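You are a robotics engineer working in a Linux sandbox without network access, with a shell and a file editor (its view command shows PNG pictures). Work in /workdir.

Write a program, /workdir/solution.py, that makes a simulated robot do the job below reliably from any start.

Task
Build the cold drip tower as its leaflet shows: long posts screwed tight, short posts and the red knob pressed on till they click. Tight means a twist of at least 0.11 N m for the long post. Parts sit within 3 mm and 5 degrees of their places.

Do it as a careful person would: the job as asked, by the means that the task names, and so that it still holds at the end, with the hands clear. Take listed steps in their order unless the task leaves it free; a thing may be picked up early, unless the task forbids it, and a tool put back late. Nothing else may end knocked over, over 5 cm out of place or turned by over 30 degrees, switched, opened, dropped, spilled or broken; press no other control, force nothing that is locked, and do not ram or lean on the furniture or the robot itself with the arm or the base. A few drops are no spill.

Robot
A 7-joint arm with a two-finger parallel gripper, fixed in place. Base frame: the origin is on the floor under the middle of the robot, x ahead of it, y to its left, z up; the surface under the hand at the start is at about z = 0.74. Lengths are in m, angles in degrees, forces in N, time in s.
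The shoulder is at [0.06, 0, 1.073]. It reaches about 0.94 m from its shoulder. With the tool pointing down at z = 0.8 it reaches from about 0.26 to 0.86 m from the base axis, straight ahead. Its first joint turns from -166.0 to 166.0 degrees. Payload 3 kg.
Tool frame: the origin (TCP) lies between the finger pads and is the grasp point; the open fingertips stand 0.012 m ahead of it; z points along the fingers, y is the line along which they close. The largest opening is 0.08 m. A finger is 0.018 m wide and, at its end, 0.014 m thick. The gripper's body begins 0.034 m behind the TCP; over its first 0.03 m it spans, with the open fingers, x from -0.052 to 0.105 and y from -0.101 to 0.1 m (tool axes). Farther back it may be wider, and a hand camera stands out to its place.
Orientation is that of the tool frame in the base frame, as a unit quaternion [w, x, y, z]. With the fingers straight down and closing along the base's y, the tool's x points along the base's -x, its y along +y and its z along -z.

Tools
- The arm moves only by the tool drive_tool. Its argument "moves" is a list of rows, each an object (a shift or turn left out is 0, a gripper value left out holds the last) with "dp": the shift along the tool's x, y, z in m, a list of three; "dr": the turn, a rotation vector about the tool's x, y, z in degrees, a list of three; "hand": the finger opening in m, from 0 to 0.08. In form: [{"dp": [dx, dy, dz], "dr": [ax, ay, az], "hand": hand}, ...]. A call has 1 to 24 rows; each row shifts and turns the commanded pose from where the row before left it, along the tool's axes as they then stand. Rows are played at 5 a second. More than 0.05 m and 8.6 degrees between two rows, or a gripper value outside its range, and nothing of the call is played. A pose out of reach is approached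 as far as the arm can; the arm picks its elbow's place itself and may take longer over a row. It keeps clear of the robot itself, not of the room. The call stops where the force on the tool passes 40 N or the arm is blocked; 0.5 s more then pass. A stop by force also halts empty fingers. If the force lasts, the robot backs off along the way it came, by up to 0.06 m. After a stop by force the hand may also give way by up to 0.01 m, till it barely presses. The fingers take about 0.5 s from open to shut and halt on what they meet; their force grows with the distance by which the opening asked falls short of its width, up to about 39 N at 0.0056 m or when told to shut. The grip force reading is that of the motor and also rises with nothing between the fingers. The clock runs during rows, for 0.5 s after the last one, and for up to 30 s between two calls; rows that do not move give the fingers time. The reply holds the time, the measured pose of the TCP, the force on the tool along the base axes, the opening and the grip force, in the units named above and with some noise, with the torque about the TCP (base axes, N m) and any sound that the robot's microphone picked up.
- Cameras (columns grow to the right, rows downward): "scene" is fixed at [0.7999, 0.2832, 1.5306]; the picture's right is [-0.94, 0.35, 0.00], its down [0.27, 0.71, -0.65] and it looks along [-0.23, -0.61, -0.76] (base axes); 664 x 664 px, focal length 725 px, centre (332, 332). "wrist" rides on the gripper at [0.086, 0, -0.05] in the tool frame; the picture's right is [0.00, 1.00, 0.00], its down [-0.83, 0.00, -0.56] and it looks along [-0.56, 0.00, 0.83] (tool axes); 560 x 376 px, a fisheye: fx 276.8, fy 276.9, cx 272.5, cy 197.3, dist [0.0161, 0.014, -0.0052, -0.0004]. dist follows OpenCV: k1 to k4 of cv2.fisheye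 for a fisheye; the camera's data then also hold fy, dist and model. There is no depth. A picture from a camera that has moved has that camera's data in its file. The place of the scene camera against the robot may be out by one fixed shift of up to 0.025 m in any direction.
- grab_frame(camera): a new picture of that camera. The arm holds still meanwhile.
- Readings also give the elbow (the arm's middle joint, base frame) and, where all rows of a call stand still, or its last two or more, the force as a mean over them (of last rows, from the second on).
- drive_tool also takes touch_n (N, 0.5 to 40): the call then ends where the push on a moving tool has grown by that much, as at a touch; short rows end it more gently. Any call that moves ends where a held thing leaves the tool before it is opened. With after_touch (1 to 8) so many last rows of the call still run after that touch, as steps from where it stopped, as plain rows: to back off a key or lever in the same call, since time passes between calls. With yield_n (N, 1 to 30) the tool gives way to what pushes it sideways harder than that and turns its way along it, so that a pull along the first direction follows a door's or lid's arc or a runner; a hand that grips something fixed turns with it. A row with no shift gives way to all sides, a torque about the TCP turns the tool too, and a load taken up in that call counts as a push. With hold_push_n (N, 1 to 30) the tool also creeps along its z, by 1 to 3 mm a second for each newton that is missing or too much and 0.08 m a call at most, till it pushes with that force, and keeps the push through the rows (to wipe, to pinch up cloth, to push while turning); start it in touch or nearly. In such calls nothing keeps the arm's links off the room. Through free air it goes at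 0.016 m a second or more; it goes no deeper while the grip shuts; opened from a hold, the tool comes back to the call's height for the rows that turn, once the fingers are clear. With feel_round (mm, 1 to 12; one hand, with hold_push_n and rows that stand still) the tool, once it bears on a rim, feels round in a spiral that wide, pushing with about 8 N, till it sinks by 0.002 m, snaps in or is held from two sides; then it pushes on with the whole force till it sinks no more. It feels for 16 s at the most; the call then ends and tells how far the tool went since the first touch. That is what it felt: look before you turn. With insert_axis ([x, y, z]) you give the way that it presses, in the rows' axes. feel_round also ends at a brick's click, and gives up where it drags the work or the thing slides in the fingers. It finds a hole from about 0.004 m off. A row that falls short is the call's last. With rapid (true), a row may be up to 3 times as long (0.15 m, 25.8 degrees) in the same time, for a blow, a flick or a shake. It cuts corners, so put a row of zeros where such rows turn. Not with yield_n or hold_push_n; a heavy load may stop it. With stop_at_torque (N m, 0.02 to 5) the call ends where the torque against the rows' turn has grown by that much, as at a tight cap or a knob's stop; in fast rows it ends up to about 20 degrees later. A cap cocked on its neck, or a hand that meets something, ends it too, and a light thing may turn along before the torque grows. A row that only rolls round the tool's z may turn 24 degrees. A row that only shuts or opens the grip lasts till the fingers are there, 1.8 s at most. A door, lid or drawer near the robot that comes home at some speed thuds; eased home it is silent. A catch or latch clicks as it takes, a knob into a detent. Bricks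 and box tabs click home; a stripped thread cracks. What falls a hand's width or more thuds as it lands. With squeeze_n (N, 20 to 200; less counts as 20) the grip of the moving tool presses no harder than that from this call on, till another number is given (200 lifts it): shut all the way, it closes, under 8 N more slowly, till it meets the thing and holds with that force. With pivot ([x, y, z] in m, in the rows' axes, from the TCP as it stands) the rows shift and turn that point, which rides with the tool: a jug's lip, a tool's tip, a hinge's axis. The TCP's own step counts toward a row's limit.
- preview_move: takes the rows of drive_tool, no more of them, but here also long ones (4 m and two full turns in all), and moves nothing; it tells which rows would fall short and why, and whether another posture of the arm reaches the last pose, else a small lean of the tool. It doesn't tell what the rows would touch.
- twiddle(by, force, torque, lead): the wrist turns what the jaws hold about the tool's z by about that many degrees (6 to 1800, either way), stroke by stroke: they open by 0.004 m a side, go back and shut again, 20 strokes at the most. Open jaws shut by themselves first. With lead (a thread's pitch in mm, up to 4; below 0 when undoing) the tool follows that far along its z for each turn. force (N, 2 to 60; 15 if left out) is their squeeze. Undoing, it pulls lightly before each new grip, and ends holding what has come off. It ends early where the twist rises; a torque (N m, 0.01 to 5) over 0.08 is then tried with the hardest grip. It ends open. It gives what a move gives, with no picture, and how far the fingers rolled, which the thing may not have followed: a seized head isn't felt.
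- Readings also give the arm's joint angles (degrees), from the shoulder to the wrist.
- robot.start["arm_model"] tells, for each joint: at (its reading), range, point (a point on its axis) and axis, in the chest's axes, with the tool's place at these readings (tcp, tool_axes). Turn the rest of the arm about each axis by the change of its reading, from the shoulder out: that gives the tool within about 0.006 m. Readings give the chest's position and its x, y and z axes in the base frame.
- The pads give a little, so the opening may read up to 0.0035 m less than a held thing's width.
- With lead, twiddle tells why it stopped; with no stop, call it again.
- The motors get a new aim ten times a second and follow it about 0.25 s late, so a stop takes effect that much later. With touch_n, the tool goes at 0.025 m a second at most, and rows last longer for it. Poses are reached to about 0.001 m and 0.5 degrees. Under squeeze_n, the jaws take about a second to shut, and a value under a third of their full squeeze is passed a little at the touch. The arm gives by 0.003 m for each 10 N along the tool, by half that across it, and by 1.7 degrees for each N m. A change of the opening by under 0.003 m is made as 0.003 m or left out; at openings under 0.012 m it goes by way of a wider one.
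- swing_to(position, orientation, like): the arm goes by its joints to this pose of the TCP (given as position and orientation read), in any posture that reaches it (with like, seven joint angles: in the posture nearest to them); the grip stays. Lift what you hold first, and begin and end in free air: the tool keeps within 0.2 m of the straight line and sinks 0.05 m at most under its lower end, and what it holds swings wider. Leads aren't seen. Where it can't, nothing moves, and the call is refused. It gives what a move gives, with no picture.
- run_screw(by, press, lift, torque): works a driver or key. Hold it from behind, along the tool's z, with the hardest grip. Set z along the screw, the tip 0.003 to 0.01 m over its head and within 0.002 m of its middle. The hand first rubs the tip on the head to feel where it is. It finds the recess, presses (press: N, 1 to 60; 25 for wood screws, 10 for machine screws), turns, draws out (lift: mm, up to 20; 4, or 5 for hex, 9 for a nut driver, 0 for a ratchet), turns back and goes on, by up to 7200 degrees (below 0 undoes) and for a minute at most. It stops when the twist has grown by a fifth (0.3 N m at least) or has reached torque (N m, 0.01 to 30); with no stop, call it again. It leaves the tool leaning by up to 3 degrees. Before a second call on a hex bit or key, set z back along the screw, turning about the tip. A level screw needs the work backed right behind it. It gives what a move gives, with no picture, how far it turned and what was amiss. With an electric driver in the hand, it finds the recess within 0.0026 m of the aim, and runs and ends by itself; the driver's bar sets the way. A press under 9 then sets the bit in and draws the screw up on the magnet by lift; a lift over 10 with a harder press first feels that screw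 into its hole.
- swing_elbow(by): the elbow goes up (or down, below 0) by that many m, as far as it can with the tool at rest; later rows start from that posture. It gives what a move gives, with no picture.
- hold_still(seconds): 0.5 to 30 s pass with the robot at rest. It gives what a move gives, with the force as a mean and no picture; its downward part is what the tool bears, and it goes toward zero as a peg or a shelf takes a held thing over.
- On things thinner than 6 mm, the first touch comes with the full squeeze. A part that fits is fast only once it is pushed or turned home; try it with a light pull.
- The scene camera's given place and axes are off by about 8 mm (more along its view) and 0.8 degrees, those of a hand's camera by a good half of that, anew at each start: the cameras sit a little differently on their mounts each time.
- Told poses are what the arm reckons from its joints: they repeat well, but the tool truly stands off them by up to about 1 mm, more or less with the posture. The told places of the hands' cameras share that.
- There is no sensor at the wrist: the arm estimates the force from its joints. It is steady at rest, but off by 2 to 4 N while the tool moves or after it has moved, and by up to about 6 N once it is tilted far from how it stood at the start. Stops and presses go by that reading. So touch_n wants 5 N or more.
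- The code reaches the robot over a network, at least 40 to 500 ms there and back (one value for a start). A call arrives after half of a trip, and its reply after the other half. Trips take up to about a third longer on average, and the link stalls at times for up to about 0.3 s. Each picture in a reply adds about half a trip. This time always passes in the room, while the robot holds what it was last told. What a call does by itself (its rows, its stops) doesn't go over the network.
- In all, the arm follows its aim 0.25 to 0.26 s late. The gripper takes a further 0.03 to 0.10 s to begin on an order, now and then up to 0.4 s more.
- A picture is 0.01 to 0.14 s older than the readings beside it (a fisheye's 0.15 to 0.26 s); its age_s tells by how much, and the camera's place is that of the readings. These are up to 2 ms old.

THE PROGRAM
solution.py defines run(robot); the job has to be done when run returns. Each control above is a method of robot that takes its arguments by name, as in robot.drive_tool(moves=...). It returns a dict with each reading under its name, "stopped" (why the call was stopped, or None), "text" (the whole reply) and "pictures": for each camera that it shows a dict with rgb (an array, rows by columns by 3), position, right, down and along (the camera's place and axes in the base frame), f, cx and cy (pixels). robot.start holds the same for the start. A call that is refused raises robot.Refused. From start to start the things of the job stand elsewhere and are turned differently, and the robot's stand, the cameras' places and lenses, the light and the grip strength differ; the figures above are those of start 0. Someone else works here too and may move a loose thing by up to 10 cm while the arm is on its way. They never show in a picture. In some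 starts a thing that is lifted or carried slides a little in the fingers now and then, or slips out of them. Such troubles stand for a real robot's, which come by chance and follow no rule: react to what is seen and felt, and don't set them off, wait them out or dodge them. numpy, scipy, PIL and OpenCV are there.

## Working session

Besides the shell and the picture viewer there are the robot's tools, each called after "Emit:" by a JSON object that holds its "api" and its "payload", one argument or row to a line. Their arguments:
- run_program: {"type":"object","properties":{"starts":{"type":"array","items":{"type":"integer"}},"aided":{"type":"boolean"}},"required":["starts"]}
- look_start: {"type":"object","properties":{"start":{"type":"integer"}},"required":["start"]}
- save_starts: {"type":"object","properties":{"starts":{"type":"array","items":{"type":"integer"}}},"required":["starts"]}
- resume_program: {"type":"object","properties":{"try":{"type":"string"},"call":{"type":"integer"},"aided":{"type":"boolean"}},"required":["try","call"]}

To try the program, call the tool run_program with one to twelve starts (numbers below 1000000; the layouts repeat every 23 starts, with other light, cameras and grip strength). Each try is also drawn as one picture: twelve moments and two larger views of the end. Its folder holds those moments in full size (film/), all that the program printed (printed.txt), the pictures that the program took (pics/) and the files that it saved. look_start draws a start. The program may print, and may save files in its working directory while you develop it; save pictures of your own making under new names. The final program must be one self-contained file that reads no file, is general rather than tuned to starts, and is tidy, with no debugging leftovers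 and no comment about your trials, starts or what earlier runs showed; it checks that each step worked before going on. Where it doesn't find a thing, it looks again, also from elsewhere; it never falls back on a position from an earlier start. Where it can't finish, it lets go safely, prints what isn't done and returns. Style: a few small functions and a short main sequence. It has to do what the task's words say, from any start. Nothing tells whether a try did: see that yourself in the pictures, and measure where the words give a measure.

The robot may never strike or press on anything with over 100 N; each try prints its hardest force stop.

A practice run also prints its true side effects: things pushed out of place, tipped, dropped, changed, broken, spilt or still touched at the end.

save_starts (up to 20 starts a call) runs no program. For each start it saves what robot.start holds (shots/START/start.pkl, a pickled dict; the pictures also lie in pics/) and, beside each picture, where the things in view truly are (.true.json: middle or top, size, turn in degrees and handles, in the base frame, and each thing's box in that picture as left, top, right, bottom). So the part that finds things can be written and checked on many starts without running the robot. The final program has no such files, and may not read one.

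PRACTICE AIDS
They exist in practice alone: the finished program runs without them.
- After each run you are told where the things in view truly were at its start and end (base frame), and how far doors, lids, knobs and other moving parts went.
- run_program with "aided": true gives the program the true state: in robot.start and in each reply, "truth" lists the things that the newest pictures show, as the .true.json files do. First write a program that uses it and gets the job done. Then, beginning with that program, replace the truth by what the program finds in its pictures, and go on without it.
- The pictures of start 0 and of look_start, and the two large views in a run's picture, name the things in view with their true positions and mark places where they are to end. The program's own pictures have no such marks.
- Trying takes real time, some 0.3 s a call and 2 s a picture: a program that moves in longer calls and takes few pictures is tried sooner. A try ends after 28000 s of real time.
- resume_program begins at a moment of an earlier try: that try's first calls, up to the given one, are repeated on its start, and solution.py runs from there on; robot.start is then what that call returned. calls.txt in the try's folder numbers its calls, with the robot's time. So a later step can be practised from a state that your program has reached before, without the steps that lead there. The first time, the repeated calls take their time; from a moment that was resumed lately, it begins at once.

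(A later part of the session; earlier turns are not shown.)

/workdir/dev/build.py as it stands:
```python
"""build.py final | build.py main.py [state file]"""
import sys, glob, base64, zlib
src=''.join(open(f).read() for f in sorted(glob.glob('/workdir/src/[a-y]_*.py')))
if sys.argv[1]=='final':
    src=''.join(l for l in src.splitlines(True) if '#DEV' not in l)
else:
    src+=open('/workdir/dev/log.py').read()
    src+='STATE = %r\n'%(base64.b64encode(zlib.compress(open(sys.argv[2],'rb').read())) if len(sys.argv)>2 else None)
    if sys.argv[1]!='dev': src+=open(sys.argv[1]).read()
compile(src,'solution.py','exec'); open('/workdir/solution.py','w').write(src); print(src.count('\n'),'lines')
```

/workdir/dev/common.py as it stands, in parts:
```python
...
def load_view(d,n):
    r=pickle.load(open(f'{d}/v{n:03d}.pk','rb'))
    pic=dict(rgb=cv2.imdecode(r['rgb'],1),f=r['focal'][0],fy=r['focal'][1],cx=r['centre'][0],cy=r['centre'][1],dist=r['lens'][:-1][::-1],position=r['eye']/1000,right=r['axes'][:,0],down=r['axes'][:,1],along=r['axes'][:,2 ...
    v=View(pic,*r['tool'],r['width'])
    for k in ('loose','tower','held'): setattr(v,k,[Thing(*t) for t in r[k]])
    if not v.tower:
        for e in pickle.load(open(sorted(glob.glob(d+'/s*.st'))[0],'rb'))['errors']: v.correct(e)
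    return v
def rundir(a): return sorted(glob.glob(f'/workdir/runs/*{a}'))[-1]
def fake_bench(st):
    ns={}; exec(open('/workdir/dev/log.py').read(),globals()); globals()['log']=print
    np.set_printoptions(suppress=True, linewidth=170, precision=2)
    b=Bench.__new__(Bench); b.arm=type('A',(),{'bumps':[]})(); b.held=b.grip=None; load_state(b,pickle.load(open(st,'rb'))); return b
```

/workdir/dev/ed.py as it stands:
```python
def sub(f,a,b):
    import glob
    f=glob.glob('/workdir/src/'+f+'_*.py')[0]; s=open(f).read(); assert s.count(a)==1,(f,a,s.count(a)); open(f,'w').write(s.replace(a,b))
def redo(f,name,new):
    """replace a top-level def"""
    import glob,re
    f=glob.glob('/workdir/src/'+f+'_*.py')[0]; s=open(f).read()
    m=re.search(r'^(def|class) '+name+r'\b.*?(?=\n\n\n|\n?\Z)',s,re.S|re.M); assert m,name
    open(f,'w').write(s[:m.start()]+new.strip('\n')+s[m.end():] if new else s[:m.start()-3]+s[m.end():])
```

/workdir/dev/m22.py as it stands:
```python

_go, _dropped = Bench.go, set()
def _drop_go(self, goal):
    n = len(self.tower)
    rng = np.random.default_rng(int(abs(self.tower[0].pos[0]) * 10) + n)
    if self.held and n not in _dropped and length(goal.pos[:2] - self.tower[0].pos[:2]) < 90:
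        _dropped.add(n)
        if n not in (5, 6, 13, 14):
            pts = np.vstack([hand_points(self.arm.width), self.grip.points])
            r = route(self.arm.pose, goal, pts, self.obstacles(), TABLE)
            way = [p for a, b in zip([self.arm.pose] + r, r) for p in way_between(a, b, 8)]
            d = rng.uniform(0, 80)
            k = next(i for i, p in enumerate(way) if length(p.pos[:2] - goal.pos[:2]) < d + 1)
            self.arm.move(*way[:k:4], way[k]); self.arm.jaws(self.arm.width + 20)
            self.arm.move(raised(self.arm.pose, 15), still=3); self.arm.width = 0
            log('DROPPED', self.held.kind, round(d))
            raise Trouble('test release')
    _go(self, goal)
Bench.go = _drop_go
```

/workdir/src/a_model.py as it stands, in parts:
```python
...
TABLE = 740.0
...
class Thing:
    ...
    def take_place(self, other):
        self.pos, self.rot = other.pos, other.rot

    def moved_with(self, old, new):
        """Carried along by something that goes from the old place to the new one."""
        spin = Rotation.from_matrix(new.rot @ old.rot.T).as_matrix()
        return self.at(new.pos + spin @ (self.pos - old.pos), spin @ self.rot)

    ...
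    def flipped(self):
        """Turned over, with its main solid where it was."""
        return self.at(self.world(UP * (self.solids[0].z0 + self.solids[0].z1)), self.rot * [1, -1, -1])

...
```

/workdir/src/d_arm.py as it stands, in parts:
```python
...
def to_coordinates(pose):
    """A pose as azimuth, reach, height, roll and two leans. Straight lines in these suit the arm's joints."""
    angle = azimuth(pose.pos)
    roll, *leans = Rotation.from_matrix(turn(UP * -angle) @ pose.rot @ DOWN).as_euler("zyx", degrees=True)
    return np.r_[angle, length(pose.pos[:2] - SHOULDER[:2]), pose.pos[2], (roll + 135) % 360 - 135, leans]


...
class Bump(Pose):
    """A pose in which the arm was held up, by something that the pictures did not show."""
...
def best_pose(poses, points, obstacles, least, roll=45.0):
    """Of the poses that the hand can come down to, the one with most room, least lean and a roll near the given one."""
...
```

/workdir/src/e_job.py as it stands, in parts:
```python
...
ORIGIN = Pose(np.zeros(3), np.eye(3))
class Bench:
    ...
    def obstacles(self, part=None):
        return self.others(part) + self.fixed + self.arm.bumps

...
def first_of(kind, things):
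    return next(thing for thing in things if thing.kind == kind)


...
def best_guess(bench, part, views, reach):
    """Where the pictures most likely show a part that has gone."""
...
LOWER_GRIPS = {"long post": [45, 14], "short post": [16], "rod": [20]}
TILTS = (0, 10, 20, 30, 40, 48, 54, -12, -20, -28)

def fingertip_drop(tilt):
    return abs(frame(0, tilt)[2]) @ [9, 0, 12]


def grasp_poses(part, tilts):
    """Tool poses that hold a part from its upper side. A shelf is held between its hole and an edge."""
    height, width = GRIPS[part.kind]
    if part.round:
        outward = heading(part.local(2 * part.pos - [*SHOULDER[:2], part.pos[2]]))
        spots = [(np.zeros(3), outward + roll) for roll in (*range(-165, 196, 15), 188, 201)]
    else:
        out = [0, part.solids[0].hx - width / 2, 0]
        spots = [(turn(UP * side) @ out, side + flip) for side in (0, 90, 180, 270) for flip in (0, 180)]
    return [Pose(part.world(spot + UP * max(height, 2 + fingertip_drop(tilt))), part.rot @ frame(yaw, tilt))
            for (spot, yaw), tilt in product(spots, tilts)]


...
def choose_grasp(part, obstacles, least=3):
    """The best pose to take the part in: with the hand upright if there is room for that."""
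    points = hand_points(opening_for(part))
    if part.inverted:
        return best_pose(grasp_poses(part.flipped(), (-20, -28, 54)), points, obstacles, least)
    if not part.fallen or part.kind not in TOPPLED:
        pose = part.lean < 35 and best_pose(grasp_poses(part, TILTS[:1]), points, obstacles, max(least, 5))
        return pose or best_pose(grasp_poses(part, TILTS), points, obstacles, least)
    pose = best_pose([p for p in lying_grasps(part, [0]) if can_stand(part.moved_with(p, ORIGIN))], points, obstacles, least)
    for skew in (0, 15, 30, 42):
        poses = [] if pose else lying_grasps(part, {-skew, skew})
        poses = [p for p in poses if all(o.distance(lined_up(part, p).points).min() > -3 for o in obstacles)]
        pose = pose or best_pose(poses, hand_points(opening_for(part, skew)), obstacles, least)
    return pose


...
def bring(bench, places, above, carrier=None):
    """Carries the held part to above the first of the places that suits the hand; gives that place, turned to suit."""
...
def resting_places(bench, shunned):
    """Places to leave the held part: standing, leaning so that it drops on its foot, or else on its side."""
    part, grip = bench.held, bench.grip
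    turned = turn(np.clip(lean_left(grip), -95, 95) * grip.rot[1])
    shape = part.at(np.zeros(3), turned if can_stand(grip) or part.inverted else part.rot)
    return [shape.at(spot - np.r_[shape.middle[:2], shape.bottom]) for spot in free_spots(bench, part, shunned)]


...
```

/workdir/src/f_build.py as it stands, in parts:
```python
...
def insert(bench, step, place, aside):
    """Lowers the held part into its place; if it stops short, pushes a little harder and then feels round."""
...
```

Emit:
{"api": "run_program", "payload": {
  "starts": [102,106,107,108]
}}

```text
start 102: the program crashed; ended at 0 s after 0 calls; force stops 0; side effects: none; picture: runs/021_start102/film.png
truly, at the start (base frame, m): drip tower base middle [0.612, 0.207, 0.758], turned -92.0 degrees; cork coaster middle [0.765, 0.166, 0.744], turned -25.0 degrees; glass carafe middle [0.434, 0.235, 0.77], turned -65.0 degrees; carafe collar middle [0.622, 0.339, 0.748], turned 146.0 degrees; large shelf middle [0.657, 0.03, 0.75], turned -91.0 degrees; amber grounds glass middle [0.755, 0.26, 0.768], turned 160.0 degrees; filter disc middle [0.568, 0.43, 0.761], turned -27.0 degrees; spreader dish middle [0.592, 0.646, 0.747], turned -97.0 degrees; small shelf middle [0.754, 0.378, 0.745], turned -89.0 degrees; blue water glass middle [0.535, 0.544, 0.768], turned -89.0 degrees; valve rod middle [0.668, -0.079, 0.781], turned -86.0 degrees; water glass lid middle [0.894, 0.096, 0.747], turned -33.0 degrees; long post middle [0.749, 0.053, 0.799], turned 86.0 degrees; long post middle [0.77, 0.012, 0.799], turned 90.0 degrees; long post middle [0.733, -0.093, 0.799], turned 89.0 degrees; long post middle [0.815, -0.101, 0.799], turned 89.0 degrees
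truly, at the end (base frame, m): drip tower base middle [0.612, 0.207, 0.758], turned -92.0 degrees; cork coaster middle [0.765, 0.166, 0.744], turned -25.0 degrees; glass carafe middle [0.434, 0.235, 0.77], turned -65.0 degrees; carafe collar middle [0.622, 0.339, 0.748], turned 146.0 degrees; large shelf middle [0.657, 0.03, 0.75], turned -91.0 degrees; amber grounds glass middle [0.755, 0.26, 0.768], turned 160.0 degrees; filter disc middle [0.568, 0.43, 0.761], turned -27.0 degrees; spreader dish middle [0.592, 0.646, 0.747], turned -97.0 degrees; small shelf middle [0.754, 0.378, 0.745], turned -89.0 degrees; blue water glass middle [0.535, 0.544, 0.768], turned -89.0 degrees; valve rod middle [0.668, -0.079, 0.781], turned -86.0 degrees; water glass lid middle [0.894, 0.096, 0.747], turned -33.0 degrees; long post middle [0.749, 0.053, 0.799], turned 86.0 degrees; long post middle [0.77, 0.012, 0.799], turned 90.0 degrees; long post middle [0.733, -0.093, 0.799], turned 89.0 degrees; long post middle [0.815, -0.101, 0.799], turned 89.0 degrees
Traceback (most recent call last):
  File "solution.py", line 1653, in run
    survey(bench)
    ~~~~~~^^^^^^^
  File "solution.py", line 1063, in survey
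    views = sweep(bench)
  File "solution.py", line 1017, in sweep
    bench.travel(pose)
    ~~~~~~~~~~~~^^^^^^
  File "solution.py", line 999, in travel
    self.go(goal)
    ~~~~~~~^^^^^^
  File "solution.py", line 1700, in _drop_go
    rng = np.random.default_rng(int(abs(self.tower[0].pos[0]) * 10) + n)
                                        ~~~~~~~~~~^^^
IndexError: list index out of range

start 106: the program crashed; ended at 0 s after 0 calls; force stops 0; side effects: none; picture: runs/021_start106/film.png
truly, at the start (base frame, m): drip tower base middle [0.651, 0.097, 0.758], turned -10.0 degrees; cork coaster middle [0.451, 0.073, 0.744], turned -67.0 degrees; glass carafe middle [0.402, 0.196, 0.77], turned -4.0 degrees; carafe collar middle [0.7, 0.513, 0.748], turned 151.0 degrees; large shelf middle [0.656, -0.078, 0.75], turned -88.0 degrees; amber grounds glass middle [0.561, 0.232, 0.768], turned -10.0 degrees; filter disc middle [0.464, 0.315, 0.761], turned -76.0 degrees; spreader dish middle [0.541, 0.341, 0.747], turned 43.0 degrees; small shelf middle [0.596, 0.456, 0.745], turned 96.0 degrees; blue water glass middle [0.694, 0.329, 0.768], turned 145.0 degrees; valve rod middle [0.686, -0.195, 0.781], turned -103.0 degrees; water glass lid middle [0.568, -0.292, 0.747], turned -8.0 degrees; long post middle [0.874, 0.064, 0.799], turned 66.0 degrees; long post middle [0.802, -0.007, 0.799], turned 108.0 degrees; long post middle [0.755, -0.071, 0.799], turned 94.0 degrees; long post middle [0.81, -0.092, 0.799], turned 114.0 degrees
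truly, at the end (base frame, m): drip tower base middle [0.651, 0.097, 0.758], turned -10.0 degrees; cork coaster middle [0.451, 0.073, 0.744], turned -67.0 degrees; glass carafe middle [0.402, 0.196, 0.77], turned -4.0 degrees; carafe collar middle [0.7, 0.513, 0.748], turned 151.0 degrees; large shelf middle [0.656, -0.078, 0.75], turned -88.0 degrees; amber grounds glass middle [0.561, 0.232, 0.768], turned -10.0 degrees; filter disc middle [0.464, 0.315, 0.761], turned -76.0 degrees; spreader dish middle [0.541, 0.341, 0.747], turned 43.0 degrees; small shelf middle [0.596, 0.456, 0.745], turned 96.0 degrees; blue water glass middle [0.694, 0.329, 0.768], turned 145.0 degrees; valve rod middle [0.686, -0.195, 0.781], turned -103.0 degrees; water glass lid middle [0.568, -0.292, 0.747], turned -8.0 degrees; long post middle [0.874, 0.064, 0.799], turned 66.0 degrees; long post middle [0.802, -0.007, 0.799], turned 108.0 degrees; long post middle [0.755, -0.071, 0.799], turned 94.0 degrees; long post middle [0.81, -0.092, 0.799], turned 114.0 degrees
Traceback (most recent call last):
  File "solution.py", line 1653, in run
    survey(bench)
    ~~~~~~^^^^^^^
  File "solution.py", line 1063, in survey
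    views = sweep(bench)
  File "solution.py", line 1017, in sweep
    bench.travel(pose)
    ~~~~~~~~~~~~^^^^^^
  File "solution.py", line 999, in travel
    self.go(goal)
    ~~~~~~~^^^^^^
  File "solution.py", line 1700, in _drop_go
    rng = np.random.default_rng(int(abs(self.tower[0].pos[0]) * 10) + n)
                                        ~~~~~~~~~~^^^
IndexError: list index out of range

start 107: the program crashed; ended at 0 s after 0 calls; force stops 0; side effects: none; picture: runs/021_start107/film.png
truly, at the start (base frame, m): drip tower base middle [0.711, 0.056, 0.758], turned 162.0 degrees; cork coaster middle [0.619, 0.257, 0.744], turned 93.0 degrees; glass carafe middle [0.547, 0.038, 0.77], turned 99.0 degrees; carafe collar middle [0.772, 0.229, 0.748], turned -65.0 degrees; large shelf middle [0.686, -0.145, 0.75], turned -80.0 degrees; amber grounds glass middle [0.536, 0.195, 0.768], turned 170.0 degrees; filter disc middle [0.551, 0.409, 0.761], turned -88.0 degrees; spreader dish middle [0.647, 0.381, 0.747], turned 105.0 degrees; small shelf middle [0.764, 0.4, 0.745], turned -143.0 degrees; blue water glass middle [0.515, 0.282, 0.768], turned -153.0 degrees; valve rod middle [0.692, -0.292, 0.781], turned -110.0 degrees; water glass lid middle [0.5, -0.067, 0.747], turned -18.0 degrees; long post middle [0.83, -0.046, 0.799], turned 68.0 degrees; long post middle [0.843, -0.102, 0.799], turned 108.0 degrees; long post middle [0.913, -0.134, 0.799], turned 90.0 degrees; long post middle [0.867, -0.206, 0.799], turned 117.0 degrees
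truly, at the end (base frame, m): drip tower base middle [0.711, 0.056, 0.758], turned 162.0 degrees; cork coaster middle [0.619, 0.257, 0.744], turned 93.0 degrees; glass carafe middle [0.547, 0.038, 0.77], turned 99.0 degrees; carafe collar middle [0.772, 0.229, 0.748], turned -65.0 degrees; large shelf middle [0.686, -0.145, 0.75], turned -80.0 degrees; amber grounds glass middle [0.536, 0.195, 0.768], turned 170.0 degrees; filter disc middle [0.551, 0.409, 0.761], turned -88.0 degrees; spreader dish middle [0.647, 0.381, 0.747], turned 105.0 degrees; small shelf middle [0.764, 0.4, 0.745], turned -143.0 degrees; blue water glass middle [0.515, 0.282, 0.768], turned -153.0 degrees; valve rod middle [0.692, -0.292, 0.781], turned -110.0 degrees; water glass lid middle [0.5, -0.067, 0.747], turned -18.0 degrees; long post middle [0.83, -0.046, 0.799], turned 68.0 degrees; long post middle [0.843, -0.102, 0.799], turned 108.0 degrees; long post middle [0.913, -0.134, 0.799], turned 90.0 degrees; long post middle [0.867, -0.206, 0.799], turned 117.0 degrees
Traceback (most recent call last):
  File "solution.py", line 1653, in run
    survey(bench)
    ~~~~~~^^^^^^^
  File "solution.py", line 1063, in survey
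    views = sweep(bench)
  File "solution.py", line 1017, in sweep
    bench.travel(pose)
    ~~~~~~~~~~~~^^^^^^
  File "solution.py", line 999, in travel
    self.go(goal)
    ~~~~~~~^^^^^^
  File "solution.py", line 1700, in _drop_go
    rng = np.random.default_rng(int(abs(self.tower[0].pos[0]) * 10) + n)
                                        ~~~~~~~~~~^^^
IndexError: list index out of range

start 108: the program crashed; ended at 0 s after 0 calls; force stops 0; side effects: none; picture: runs/021_start108/film.png
truly, at the start (base frame, m): drip tower base middle [0.635, 0.136, 0.758], turned -90.0 degrees; cork coaster middle [0.375, 0.256, 0.744], turned 169.0 degrees; glass carafe middle [0.498, 0.17, 0.77], turned -80.0 degrees; carafe collar middle [0.483, 0.39, 0.748], turned 123.0 degrees; large shelf middle [0.649, -0.056, 0.75], turned -16.0 degrees; amber grounds glass middle [0.638, 0.353, 0.768], turned -114.0 degrees; filter disc middle [0.768, 0.155, 0.761], turned -55.0 degrees; spreader dish middle [0.751, 0.411, 0.747], turned -102.0 degrees; small shelf middle [0.639, 0.514, 0.745], turned 45.0 degrees; blue water glass middle [0.729, 0.272, 0.768], turned 69.0 degrees; valve rod middle [0.597, -0.196, 0.781], turned -79.0 degrees; water glass lid middle [0.374, 0.111, 0.747], turned -34.0 degrees; long post middle [0.777, 0.04, 0.799], turned 112.0 degrees; long post middle [0.815, -0.025, 0.799], turned 76.0 degrees; long post middle [0.867, -0.023, 0.799], turned 58.0 degrees; long post middle [0.826, -0.083, 0.799], turned 76.0 degrees
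truly, at the end (base frame, m): drip tower base middle [0.635, 0.136, 0.758], turned -90.0 degrees; cork coaster middle [0.375, 0.256, 0.744], turned 169.0 degrees; glass carafe middle [0.498, 0.17, 0.77], turned -80.0 degrees; carafe collar middle [0.483, 0.39, 0.748], turned 123.0 degrees; large shelf middle [0.649, -0.056, 0.75], turned -16.0 degrees; amber grounds glass middle [0.638, 0.353, 0.768], turned -114.0 degrees; filter disc middle [0.768, 0.155, 0.761], turned -55.0 degrees; spreader dish middle [0.751, 0.411, 0.747], turned -102.0 degrees; small shelf middle [0.639, 0.514, 0.745], turned 45.0 degrees; blue water glass middle [0.729, 0.272, 0.768], turned 69.0 degrees; valve rod middle [0.597, -0.196, 0.781], turned -79.0 degrees; water glass lid middle [0.374, 0.111, 0.747], turned -34.0 degrees; long post middle [0.777, 0.04, 0.799], turned 112.0 degrees; long post middle [0.815, -0.025, 0.799], turned 76.0 degrees; long post middle [0.867, -0.023, 0.799], turned 58.0 degrees; long post middle [0.826, -0.083, 0.799], turned 76.0 degrees
Traceback (most recent call last):
  File "solution.py", line 1653, in run
    survey(bench)
    ~~~~~~^^^^^^^
  File "solution.py", line 1063, in survey
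    views = sweep(bench)
  File "solution.py", line 1017, in sweep
    bench.travel(pose)
    ~~~~~~~~~~~~^^^^^^
  File "solution.py", line 999, in travel
    self.go(goal)
    ~~~~~~~^^^^^^
  File "solution.py", line 1700, in _drop_go
    rng = np.random.default_rng(int(abs(self.tower[0].pos[0]) * 10) + n)
                                        ~~~~~~~~~~^^^
IndexError: list index out of range
```

```bash
cd /workdir && python - <<'E'
s=open('dev/m22.py').read()
l="    rng = np.random.default_rng(int(abs(self.tower[0].pos[0]) * 10) + n)\n"
s=s.replace(l,'').replace("        _dropped.add(n)\n","        _dropped.add(n)\n    "+l)
open('dev/m22.py','w').write(s)
E
python dev/build.py dev/m22.py; cd dev; cat > /tmp/t.py <<'E'
import sys; sys.path.insert(0,'/workdir/dev')
from common import *
import common
b=fake_bench(rundir('020_start102')+'/s028.st'); b.arm.bumps=[Bump(np.r_[0,0,0.],np.eye(3))]
print([(p.kind,(lambda g: g and to_coordinates(g)[3:].round().astype(int).tolist())(choose_grasp(p,b.obstacles(p)))) for p in b.loose if p.kind!='stand'])
p=first_of('collar',b.loose); p.take_place(p.flipped()); p.pos[2]+=TABLE-p.bottom; g=choose_grasp(p,b.obstacles(p)); print(to_coordinates(g))
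b.held=p; b.grip=p.moved_with(g,ORIGIN); b.arm.width=46; b.travel=lambda g:None; print(bring(b,resting_places(b,None),20).lean)
d=rundir('020_start12'); vs=[load_view(d,n) for n in (65,68,70,72,75)]; b=fake_bench(sorted(glob.glob(d+'/s2[0-1]*.st'))[0]); p=first_of('large shelf',b.loose); p.pos=np.r_[690,250,900.]
t0=time.time(); f=best_guess(b,p,vs,220); print(time.time()-t0); p.take_place(f.thing); g=choose_grasp(p,b.obstacles(p)); print(to_coordinates(g),best_pose.gap,p.moved_with(g,ORIGIN).lean)
E
python /tmp/t.py
```

```text
1714 lines
[('small shelf', [62, 5, -9]), ('coaster', [30, 0, 0]), ('short post', [30, 0, 0]), ('lid', None), ('long post', [45, 0, 0]), ('short post', [45, 0, 0]), ('short post', [30, 0, 0]), ('short post', [45, 0, 0]), ('large shelf', [-94, 0, 0]), ('knob', [45, 0, 0]), ('long post', [45, 0, 0]), ('long post', [90, 0, 0]), ('collar', [45, 0, 0]), ('long post', [90, 0, 0]), ('filter', [45, 0, 0]), ('blue glass', [45, 0, 0]), ('amber glass', [15, 0, 0]), ('spreader', [189, -20, 3]), ('rod', [30, 0, 0]), ('carafe', [45, 0, 0])]Traceback (most recent call last):
  File "/tmp/t.py", line 6, in <module>
    p=first_of('collar',b.loose); p.take_place(p.flipped()); p.pos[2]+=TABLE-p.bottom; g=choose_grasp(p,b.obstacles(p)); print(to_coordinates(g))
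                                                                                                                               ~~~~~~~~~~~~~~^^^
  File "/workdir/src/d_arm.py", line 26, in to_coordinates
    angle = azimuth(pose.pos)
                    ^^^^^^^^
AttributeError: 'NoneType' object has no attribute 'pos'
```

```bash
cd /workdir && cat > /tmp/e.py <<'E'
import sys; sys.path.insert(0,'dev')
from ed import *
sub('e','def grasp_poses(part, tilts):','def grasp_poses(part, tilts, foot=0.0):')
sub('e','max(height, 2 + fingertip_drop(tilt))','max(height, foot + 2 + fingertip_drop(tilt))')
sub('e','grasp_poses(part.flipped(), (-20, -28, 54))','grasp_poses(part.flipped(), (-22, -28, 54), part.solids[0].z0)')
sub('e','-12, -20, -28)','-12, -18, -23, -28)')
E
python /tmp/e.py; cd dev; sed -i 's/^print(\[(p.kind.*/print(choose_grasp(first_of("lid",b.loose),b.obstacles(first_of("lid",b.loose))) is not None)/' /tmp/t.py; python /tmp/t.py
```

```text
False
[ 31.16 656.47 756.5  -61.84 -10.8  -19.28]
  spot room 65.08368053736325
bring [-11.57 418.77 764.27 -77.83  22.47  60.57] 17.62966195012682
95.00000000000001
  AGAIN large shelf [(0.59, array([663., 236., 874.]), 31)]
12.692769527435303
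[ 22.77 607.02 877.54  73.95   9.77 -29.17] 15.59521289633626 180.0
```

```bash
cd /workdir && python dev/build.py dev/m22.py
```

```text
1714 lines
```

Emit:
{"api": "run_program", "payload": {
  "starts": [102,106,107,108]
}}

```text
start 102: the program ran to its end; ended at 769 s after 351 calls; force stops 0; side effects: none; picture: runs/022_start102/film.png
truly, at the start (base frame, m): drip tower base middle [0.612, 0.207, 0.758], turned -92.0 degrees; cork coaster middle [0.765, 0.166, 0.744], turned -25.0 degrees; glass carafe middle [0.434, 0.235, 0.77], turned -65.0 degrees; carafe collar middle [0.622, 0.339, 0.748], turned 146.0 degrees; large shelf middle [0.657, 0.03, 0.75], turned -91.0 degrees; amber grounds glass middle [0.755, 0.26, 0.768], turned 160.0 degrees; filter disc middle [0.568, 0.43, 0.761], turned -27.0 degrees; spreader dish middle [0.592, 0.646, 0.747], turned -97.0 degrees; small shelf middle [0.754, 0.378, 0.745], turned -89.0 degrees; blue water glass middle [0.535, 0.544, 0.768], turned -89.0 degrees; valve rod middle [0.668, -0.079, 0.781], turned -86.0 degrees; water glass lid middle [0.894, 0.096, 0.747], turned -33.0 degrees; long post middle [0.749, 0.053, 0.799], turned 86.0 degrees; long post middle [0.77, 0.012, 0.799], turned 90.0 degrees; long post middle [0.733, -0.093, 0.799], turned 89.0 degrees; long post middle [0.815, -0.101, 0.799], turned 89.0 degrees
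truly, at the end (base frame, m): drip tower base middle [0.612, 0.207, 0.758], turned -92.0 degrees; cork coaster middle [0.612, 0.206, 0.766], turned 6.0 degrees; glass carafe middle [0.606, 0.209, 0.805], turned -87.0 degrees; carafe collar middle [0.622, 0.339, 0.748], turned 146.0 degrees; large shelf middle [0.657, 0.03, 0.75], turned -91.0 degrees; amber grounds glass middle [0.755, 0.26, 0.768], turned 160.0 degrees; filter disc middle [0.568, 0.43, 0.761], turned -27.0 degrees; spreader dish middle [0.592, 0.646, 0.747], turned -97.0 degrees; small shelf middle [0.754, 0.378, 0.745], turned -89.0 degrees; blue water glass middle [0.535, 0.544, 0.768], turned -89.0 degrees; valve rod middle [0.668, -0.079, 0.781], turned -86.0 degrees; water glass lid middle [0.894, 0.096, 0.747], turned -33.0 degrees; long post middle [0.749, 0.053, 0.799], turned 86.0 degrees; long post middle [0.77, 0.012, 0.799], turned 90.0 degrees; long post middle [0.733, -0.093, 0.799], turned 89.0 degrees; long post middle [0.815, -0.101, 0.799], turned 89.0 degrees
A mishap: test release.
A mishap: test release.
A mishap: the carafe is not to be seen.
A mishap: the carafe is not to be seen.
A mishap: the carafe is not to be seen.
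Stopped, as a mishap could not be made good.
Not done: carafe, collar, long post, long post, long post, long post, large shelf, amber glass, filter, spreader, short post, short post, short post, short post, small shelf, blue glass, rod, lid, knob.

start 106: the program ran to its end; ended at 814 s after 318 calls; force stops 0; side effects: none; picture: runs/022_start106/film.png
truly, at the start (base frame, m): drip tower base middle [0.651, 0.097, 0.758], turned -10.0 degrees; cork coaster middle [0.451, 0.073, 0.744], turned -67.0 degrees; glass carafe middle [0.402, 0.196, 0.77], turned -4.0 degrees; carafe collar middle [0.7, 0.513, 0.748], turned 151.0 degrees; large shelf middle [0.656, -0.078, 0.75], turned -88.0 degrees; amber grounds glass middle [0.561, 0.232, 0.768], turned -10.0 degrees; filter disc middle [0.464, 0.315, 0.761], turned -76.0 degrees; spreader dish middle [0.541, 0.341, 0.747], turned 43.0 degrees; small shelf middle [0.596, 0.456, 0.745], turned 96.0 degrees; blue water glass middle [0.694, 0.329, 0.768], turned 145.0 degrees; valve rod middle [0.686, -0.195, 0.781], turned -103.0 degrees; water glass lid middle [0.568, -0.292, 0.747], turned -8.0 degrees; long post middle [0.874, 0.064, 0.799], turned 66.0 degrees; long post middle [0.802, -0.007, 0.799], turned 108.0 degrees; long post middle [0.755, -0.071, 0.799], turned 94.0 degrees; long post middle [0.81, -0.092, 0.799], turned 114.0 degrees
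truly, at the end (base frame, m): drip tower base middle [0.651, 0.097, 0.758], turned -10.0 degrees; cork coaster middle [0.651, 0.096, 0.766], turned -48.0 degrees; glass carafe middle [0.631, 0.11, 0.806], turned -27.0 degrees; carafe collar middle [0.7, 0.513, 0.748], turned 151.0 degrees; large shelf middle [0.656, -0.078, 0.75], turned -88.0 degrees; amber grounds glass middle [0.561, 0.232, 0.768], turned -10.0 degrees; filter disc middle [0.464, 0.315, 0.761], turned -76.0 degrees; spreader dish middle [0.541, 0.341, 0.747], turned 43.0 degrees; small shelf middle [0.596, 0.456, 0.745], turned 96.0 degrees; blue water glass middle [0.694, 0.329, 0.768], turned 145.0 degrees; valve rod middle [0.686, -0.195, 0.781], turned -103.0 degrees; water glass lid middle [0.568, -0.292, 0.747], turned -8.0 degrees; long post middle [0.874, 0.064, 0.799], turned 66.0 degrees; long post middle [0.802, -0.007, 0.799], turned 108.0 degrees; long post middle [0.755, -0.071, 0.799], turned 94.0 degrees; long post middle [0.81, -0.092, 0.799], turned 114.0 degrees
A mishap: test release.
A mishap: test release.
A mishap: the carafe is not to be seen.
A mishap: the carafe is not to be seen.
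A mishap: the carafe is not to be seen.
Stopped, as a mishap could not be made good.
Not done: carafe, collar, long post, long post, long post, long post, large shelf, amber glass, filter, spreader, short post, short post, short post, short post, small shelf, blue glass, rod, lid, knob.

start 107: the program ran to its end; ended at 1259 s after 447 calls; force stops 0; side effects: none; picture: runs/022_start107/film.png
truly, at the start (base frame, m): drip tower base middle [0.711, 0.056, 0.758], turned 162.0 degrees; cork coaster middle [0.619, 0.257, 0.744], turned 93.0 degrees; glass carafe middle [0.547, 0.038, 0.77], turned 99.0 degrees; carafe collar middle [0.772, 0.229, 0.748], turned -65.0 degrees; large shelf middle [0.686, -0.145, 0.75], turned -80.0 degrees; amber grounds glass middle [0.536, 0.195, 0.768], turned 170.0 degrees; filter disc middle [0.551, 0.409, 0.761], turned -88.0 degrees; spreader dish middle [0.647, 0.381, 0.747], turned 105.0 degrees; small shelf middle [0.764, 0.4, 0.745], turned -143.0 degrees; blue water glass middle [0.515, 0.282, 0.768], turned -153.0 degrees; valve rod middle [0.692, -0.292, 0.781], turned -110.0 degrees; water glass lid middle [0.5, -0.067, 0.747], turned -18.0 degrees; long post middle [0.83, -0.046, 0.799], turned 68.0 degrees; long post middle [0.843, -0.102, 0.799], turned 108.0 degrees; long post middle [0.913, -0.134, 0.799], turned 90.0 degrees; long post middle [0.867, -0.206, 0.799], turned 117.0 degrees
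truly, at the end (base frame, m): drip tower base middle [0.711, 0.056, 0.758], turned 161.0 degrees; cork coaster middle [0.711, 0.055, 0.766], turned -19.0 degrees; glass carafe middle [0.711, 0.056, 0.8], turned 132.0 degrees; carafe collar middle [0.711, 0.056, 0.831], turned -90.0 degrees; large shelf middle [0.686, -0.145, 0.75], turned -80.0 degrees; amber grounds glass middle [0.536, 0.195, 0.768], turned 170.0 degrees; filter disc middle [0.551, 0.409, 0.761], turned -88.0 degrees; spreader dish middle [0.647, 0.381, 0.747], turned 105.0 degrees; small shelf middle [0.764, 0.4, 0.745], turned -143.0 degrees; blue water glass middle [0.515, 0.282, 0.768], turned -153.0 degrees; valve rod middle [0.692, -0.292, 0.781], turned -110.0 degrees; water glass lid middle [0.5, -0.067, 0.747], turned -18.0 degrees; long post middle [0.776, 0.088, 0.822], turned 82.0 degrees; long post middle [0.825, -0.009, 0.751], turned -136.0 degrees; long post middle [0.647, 0.024, 0.822], turned -143.0 degrees; long post middle [0.679, 0.12, 0.822], turned 179.0 degrees
A mishap: test release.
A mishap: the coaster does not go into its place.
A mishap: test release.
A mishap: test release.
A mishap: test release.
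A mishap: the hand cannot get at the long post.
A mishap: the hand cannot get at the long post.
A mishap: the hand cannot get at the long post.
A mishap: the hand cannot get at the long post.
A mishap: the hand cannot get at the long post.
A mishap: the hand cannot get at the long post.
A mishap: the hand cannot get at the long post.
Stopped, as the long post could not be put in.
Not done: long post, large shelf, amber glass, filter, spreader, short post, short post, short post, short post, small shelf, blue glass, rod, lid, knob.

start 108: the program ran to its end; ended at 940 s after 365 calls; force stops 0; side effects: none; picture: runs/022_start108/film.png
truly, at the start (base frame, m): drip tower base middle [0.635, 0.136, 0.758], turned -90.0 degrees; cork coaster middle [0.375, 0.256, 0.744], turned 169.0 degrees; glass carafe middle [0.498, 0.17, 0.77], turned -80.0 degrees; carafe collar middle [0.483, 0.39, 0.748], turned 123.0 degrees; large shelf middle [0.649, -0.056, 0.75], turned -16.0 degrees; amber grounds glass middle [0.638, 0.353, 0.768], turned -114.0 degrees; filter disc middle [0.768, 0.155, 0.761], turned -55.0 degrees; spreader dish middle [0.751, 0.411, 0.747], turned -102.0 degrees; small shelf middle [0.639, 0.514, 0.745], turned 45.0 degrees; blue water glass middle [0.729, 0.272, 0.768], turned 69.0 degrees; valve rod middle [0.597, -0.196, 0.781], turned -79.0 degrees; water glass lid middle [0.374, 0.111, 0.747], turned -34.0 degrees; long post middle [0.777, 0.04, 0.799], turned 112.0 degrees; long post middle [0.815, -0.025, 0.799], turned 76.0 degrees; long post middle [0.867, -0.023, 0.799], turned 58.0 degrees; long post middle [0.826, -0.083, 0.799], turned 76.0 degrees
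truly, at the end (base frame, m): drip tower base middle [0.634, 0.135, 0.758], turned -90.0 degrees; cork coaster middle [0.634, 0.135, 0.766], turned 70.0 degrees; glass carafe middle [0.633, 0.134, 0.8], turned -84.0 degrees; carafe collar middle [0.633, 0.133, 0.831], turned 72.0 degrees; large shelf middle [0.649, -0.056, 0.75], turned -16.0 degrees; amber grounds glass middle [0.638, 0.353, 0.768], turned -114.0 degrees; filter disc middle [0.767, -0.181, 0.761], turned 7.0 degrees; spreader dish middle [0.751, 0.411, 0.747], turned -102.0 degrees; small shelf middle [0.639, 0.514, 0.745], turned 45.0 degrees; blue water glass middle [0.729, 0.272, 0.768], turned 69.0 degrees; valve rod middle [0.597, -0.196, 0.781], turned -79.0 degrees; water glass lid middle [0.374, 0.111, 0.747], turned -34.0 degrees; long post middle [0.807, 0.134, 0.751], turned 2.0 degrees; long post middle [0.582, 0.186, 0.822], turned 97.0 degrees; long post middle [0.583, 0.084, 0.822], turned 77.0 degrees; long post middle [0.684, 0.186, 0.822], turned 91.0 degrees
A mishap: test release.
A mishap: test release.
A mishap: test release.
A mishap: the collar did not come between the fingers.
A mishap: test release.
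A mishap: the hand cannot get at the long post.
A mishap: the hand cannot get at the long post.
A mishap: the hand cannot get at the long post.
A mishap: the hand cannot get at the long post.
A mishap: the hand cannot get at the long post.
A mishap: the hand cannot get at the long post.
A mishap: the hand cannot get at the long post.
Stopped, as the long post could not be put in.
Not done: long post, large shelf, amber glass, filter, spreader, short post, short post, short post, short post, small shelf, blue glass, rod, lid, knob.
```

```bash
cd /workdir && ls && wc -l src/*.py
```

```text
dev
pics
runs
shots
solution.py
src
start0
  243 src/a_model.py
  236 src/b_see.py
  268 src/c_find.py
  204 src/d_arm.py
  414 src/e_job.py
  295 src/f_build.py
 1660 total
```

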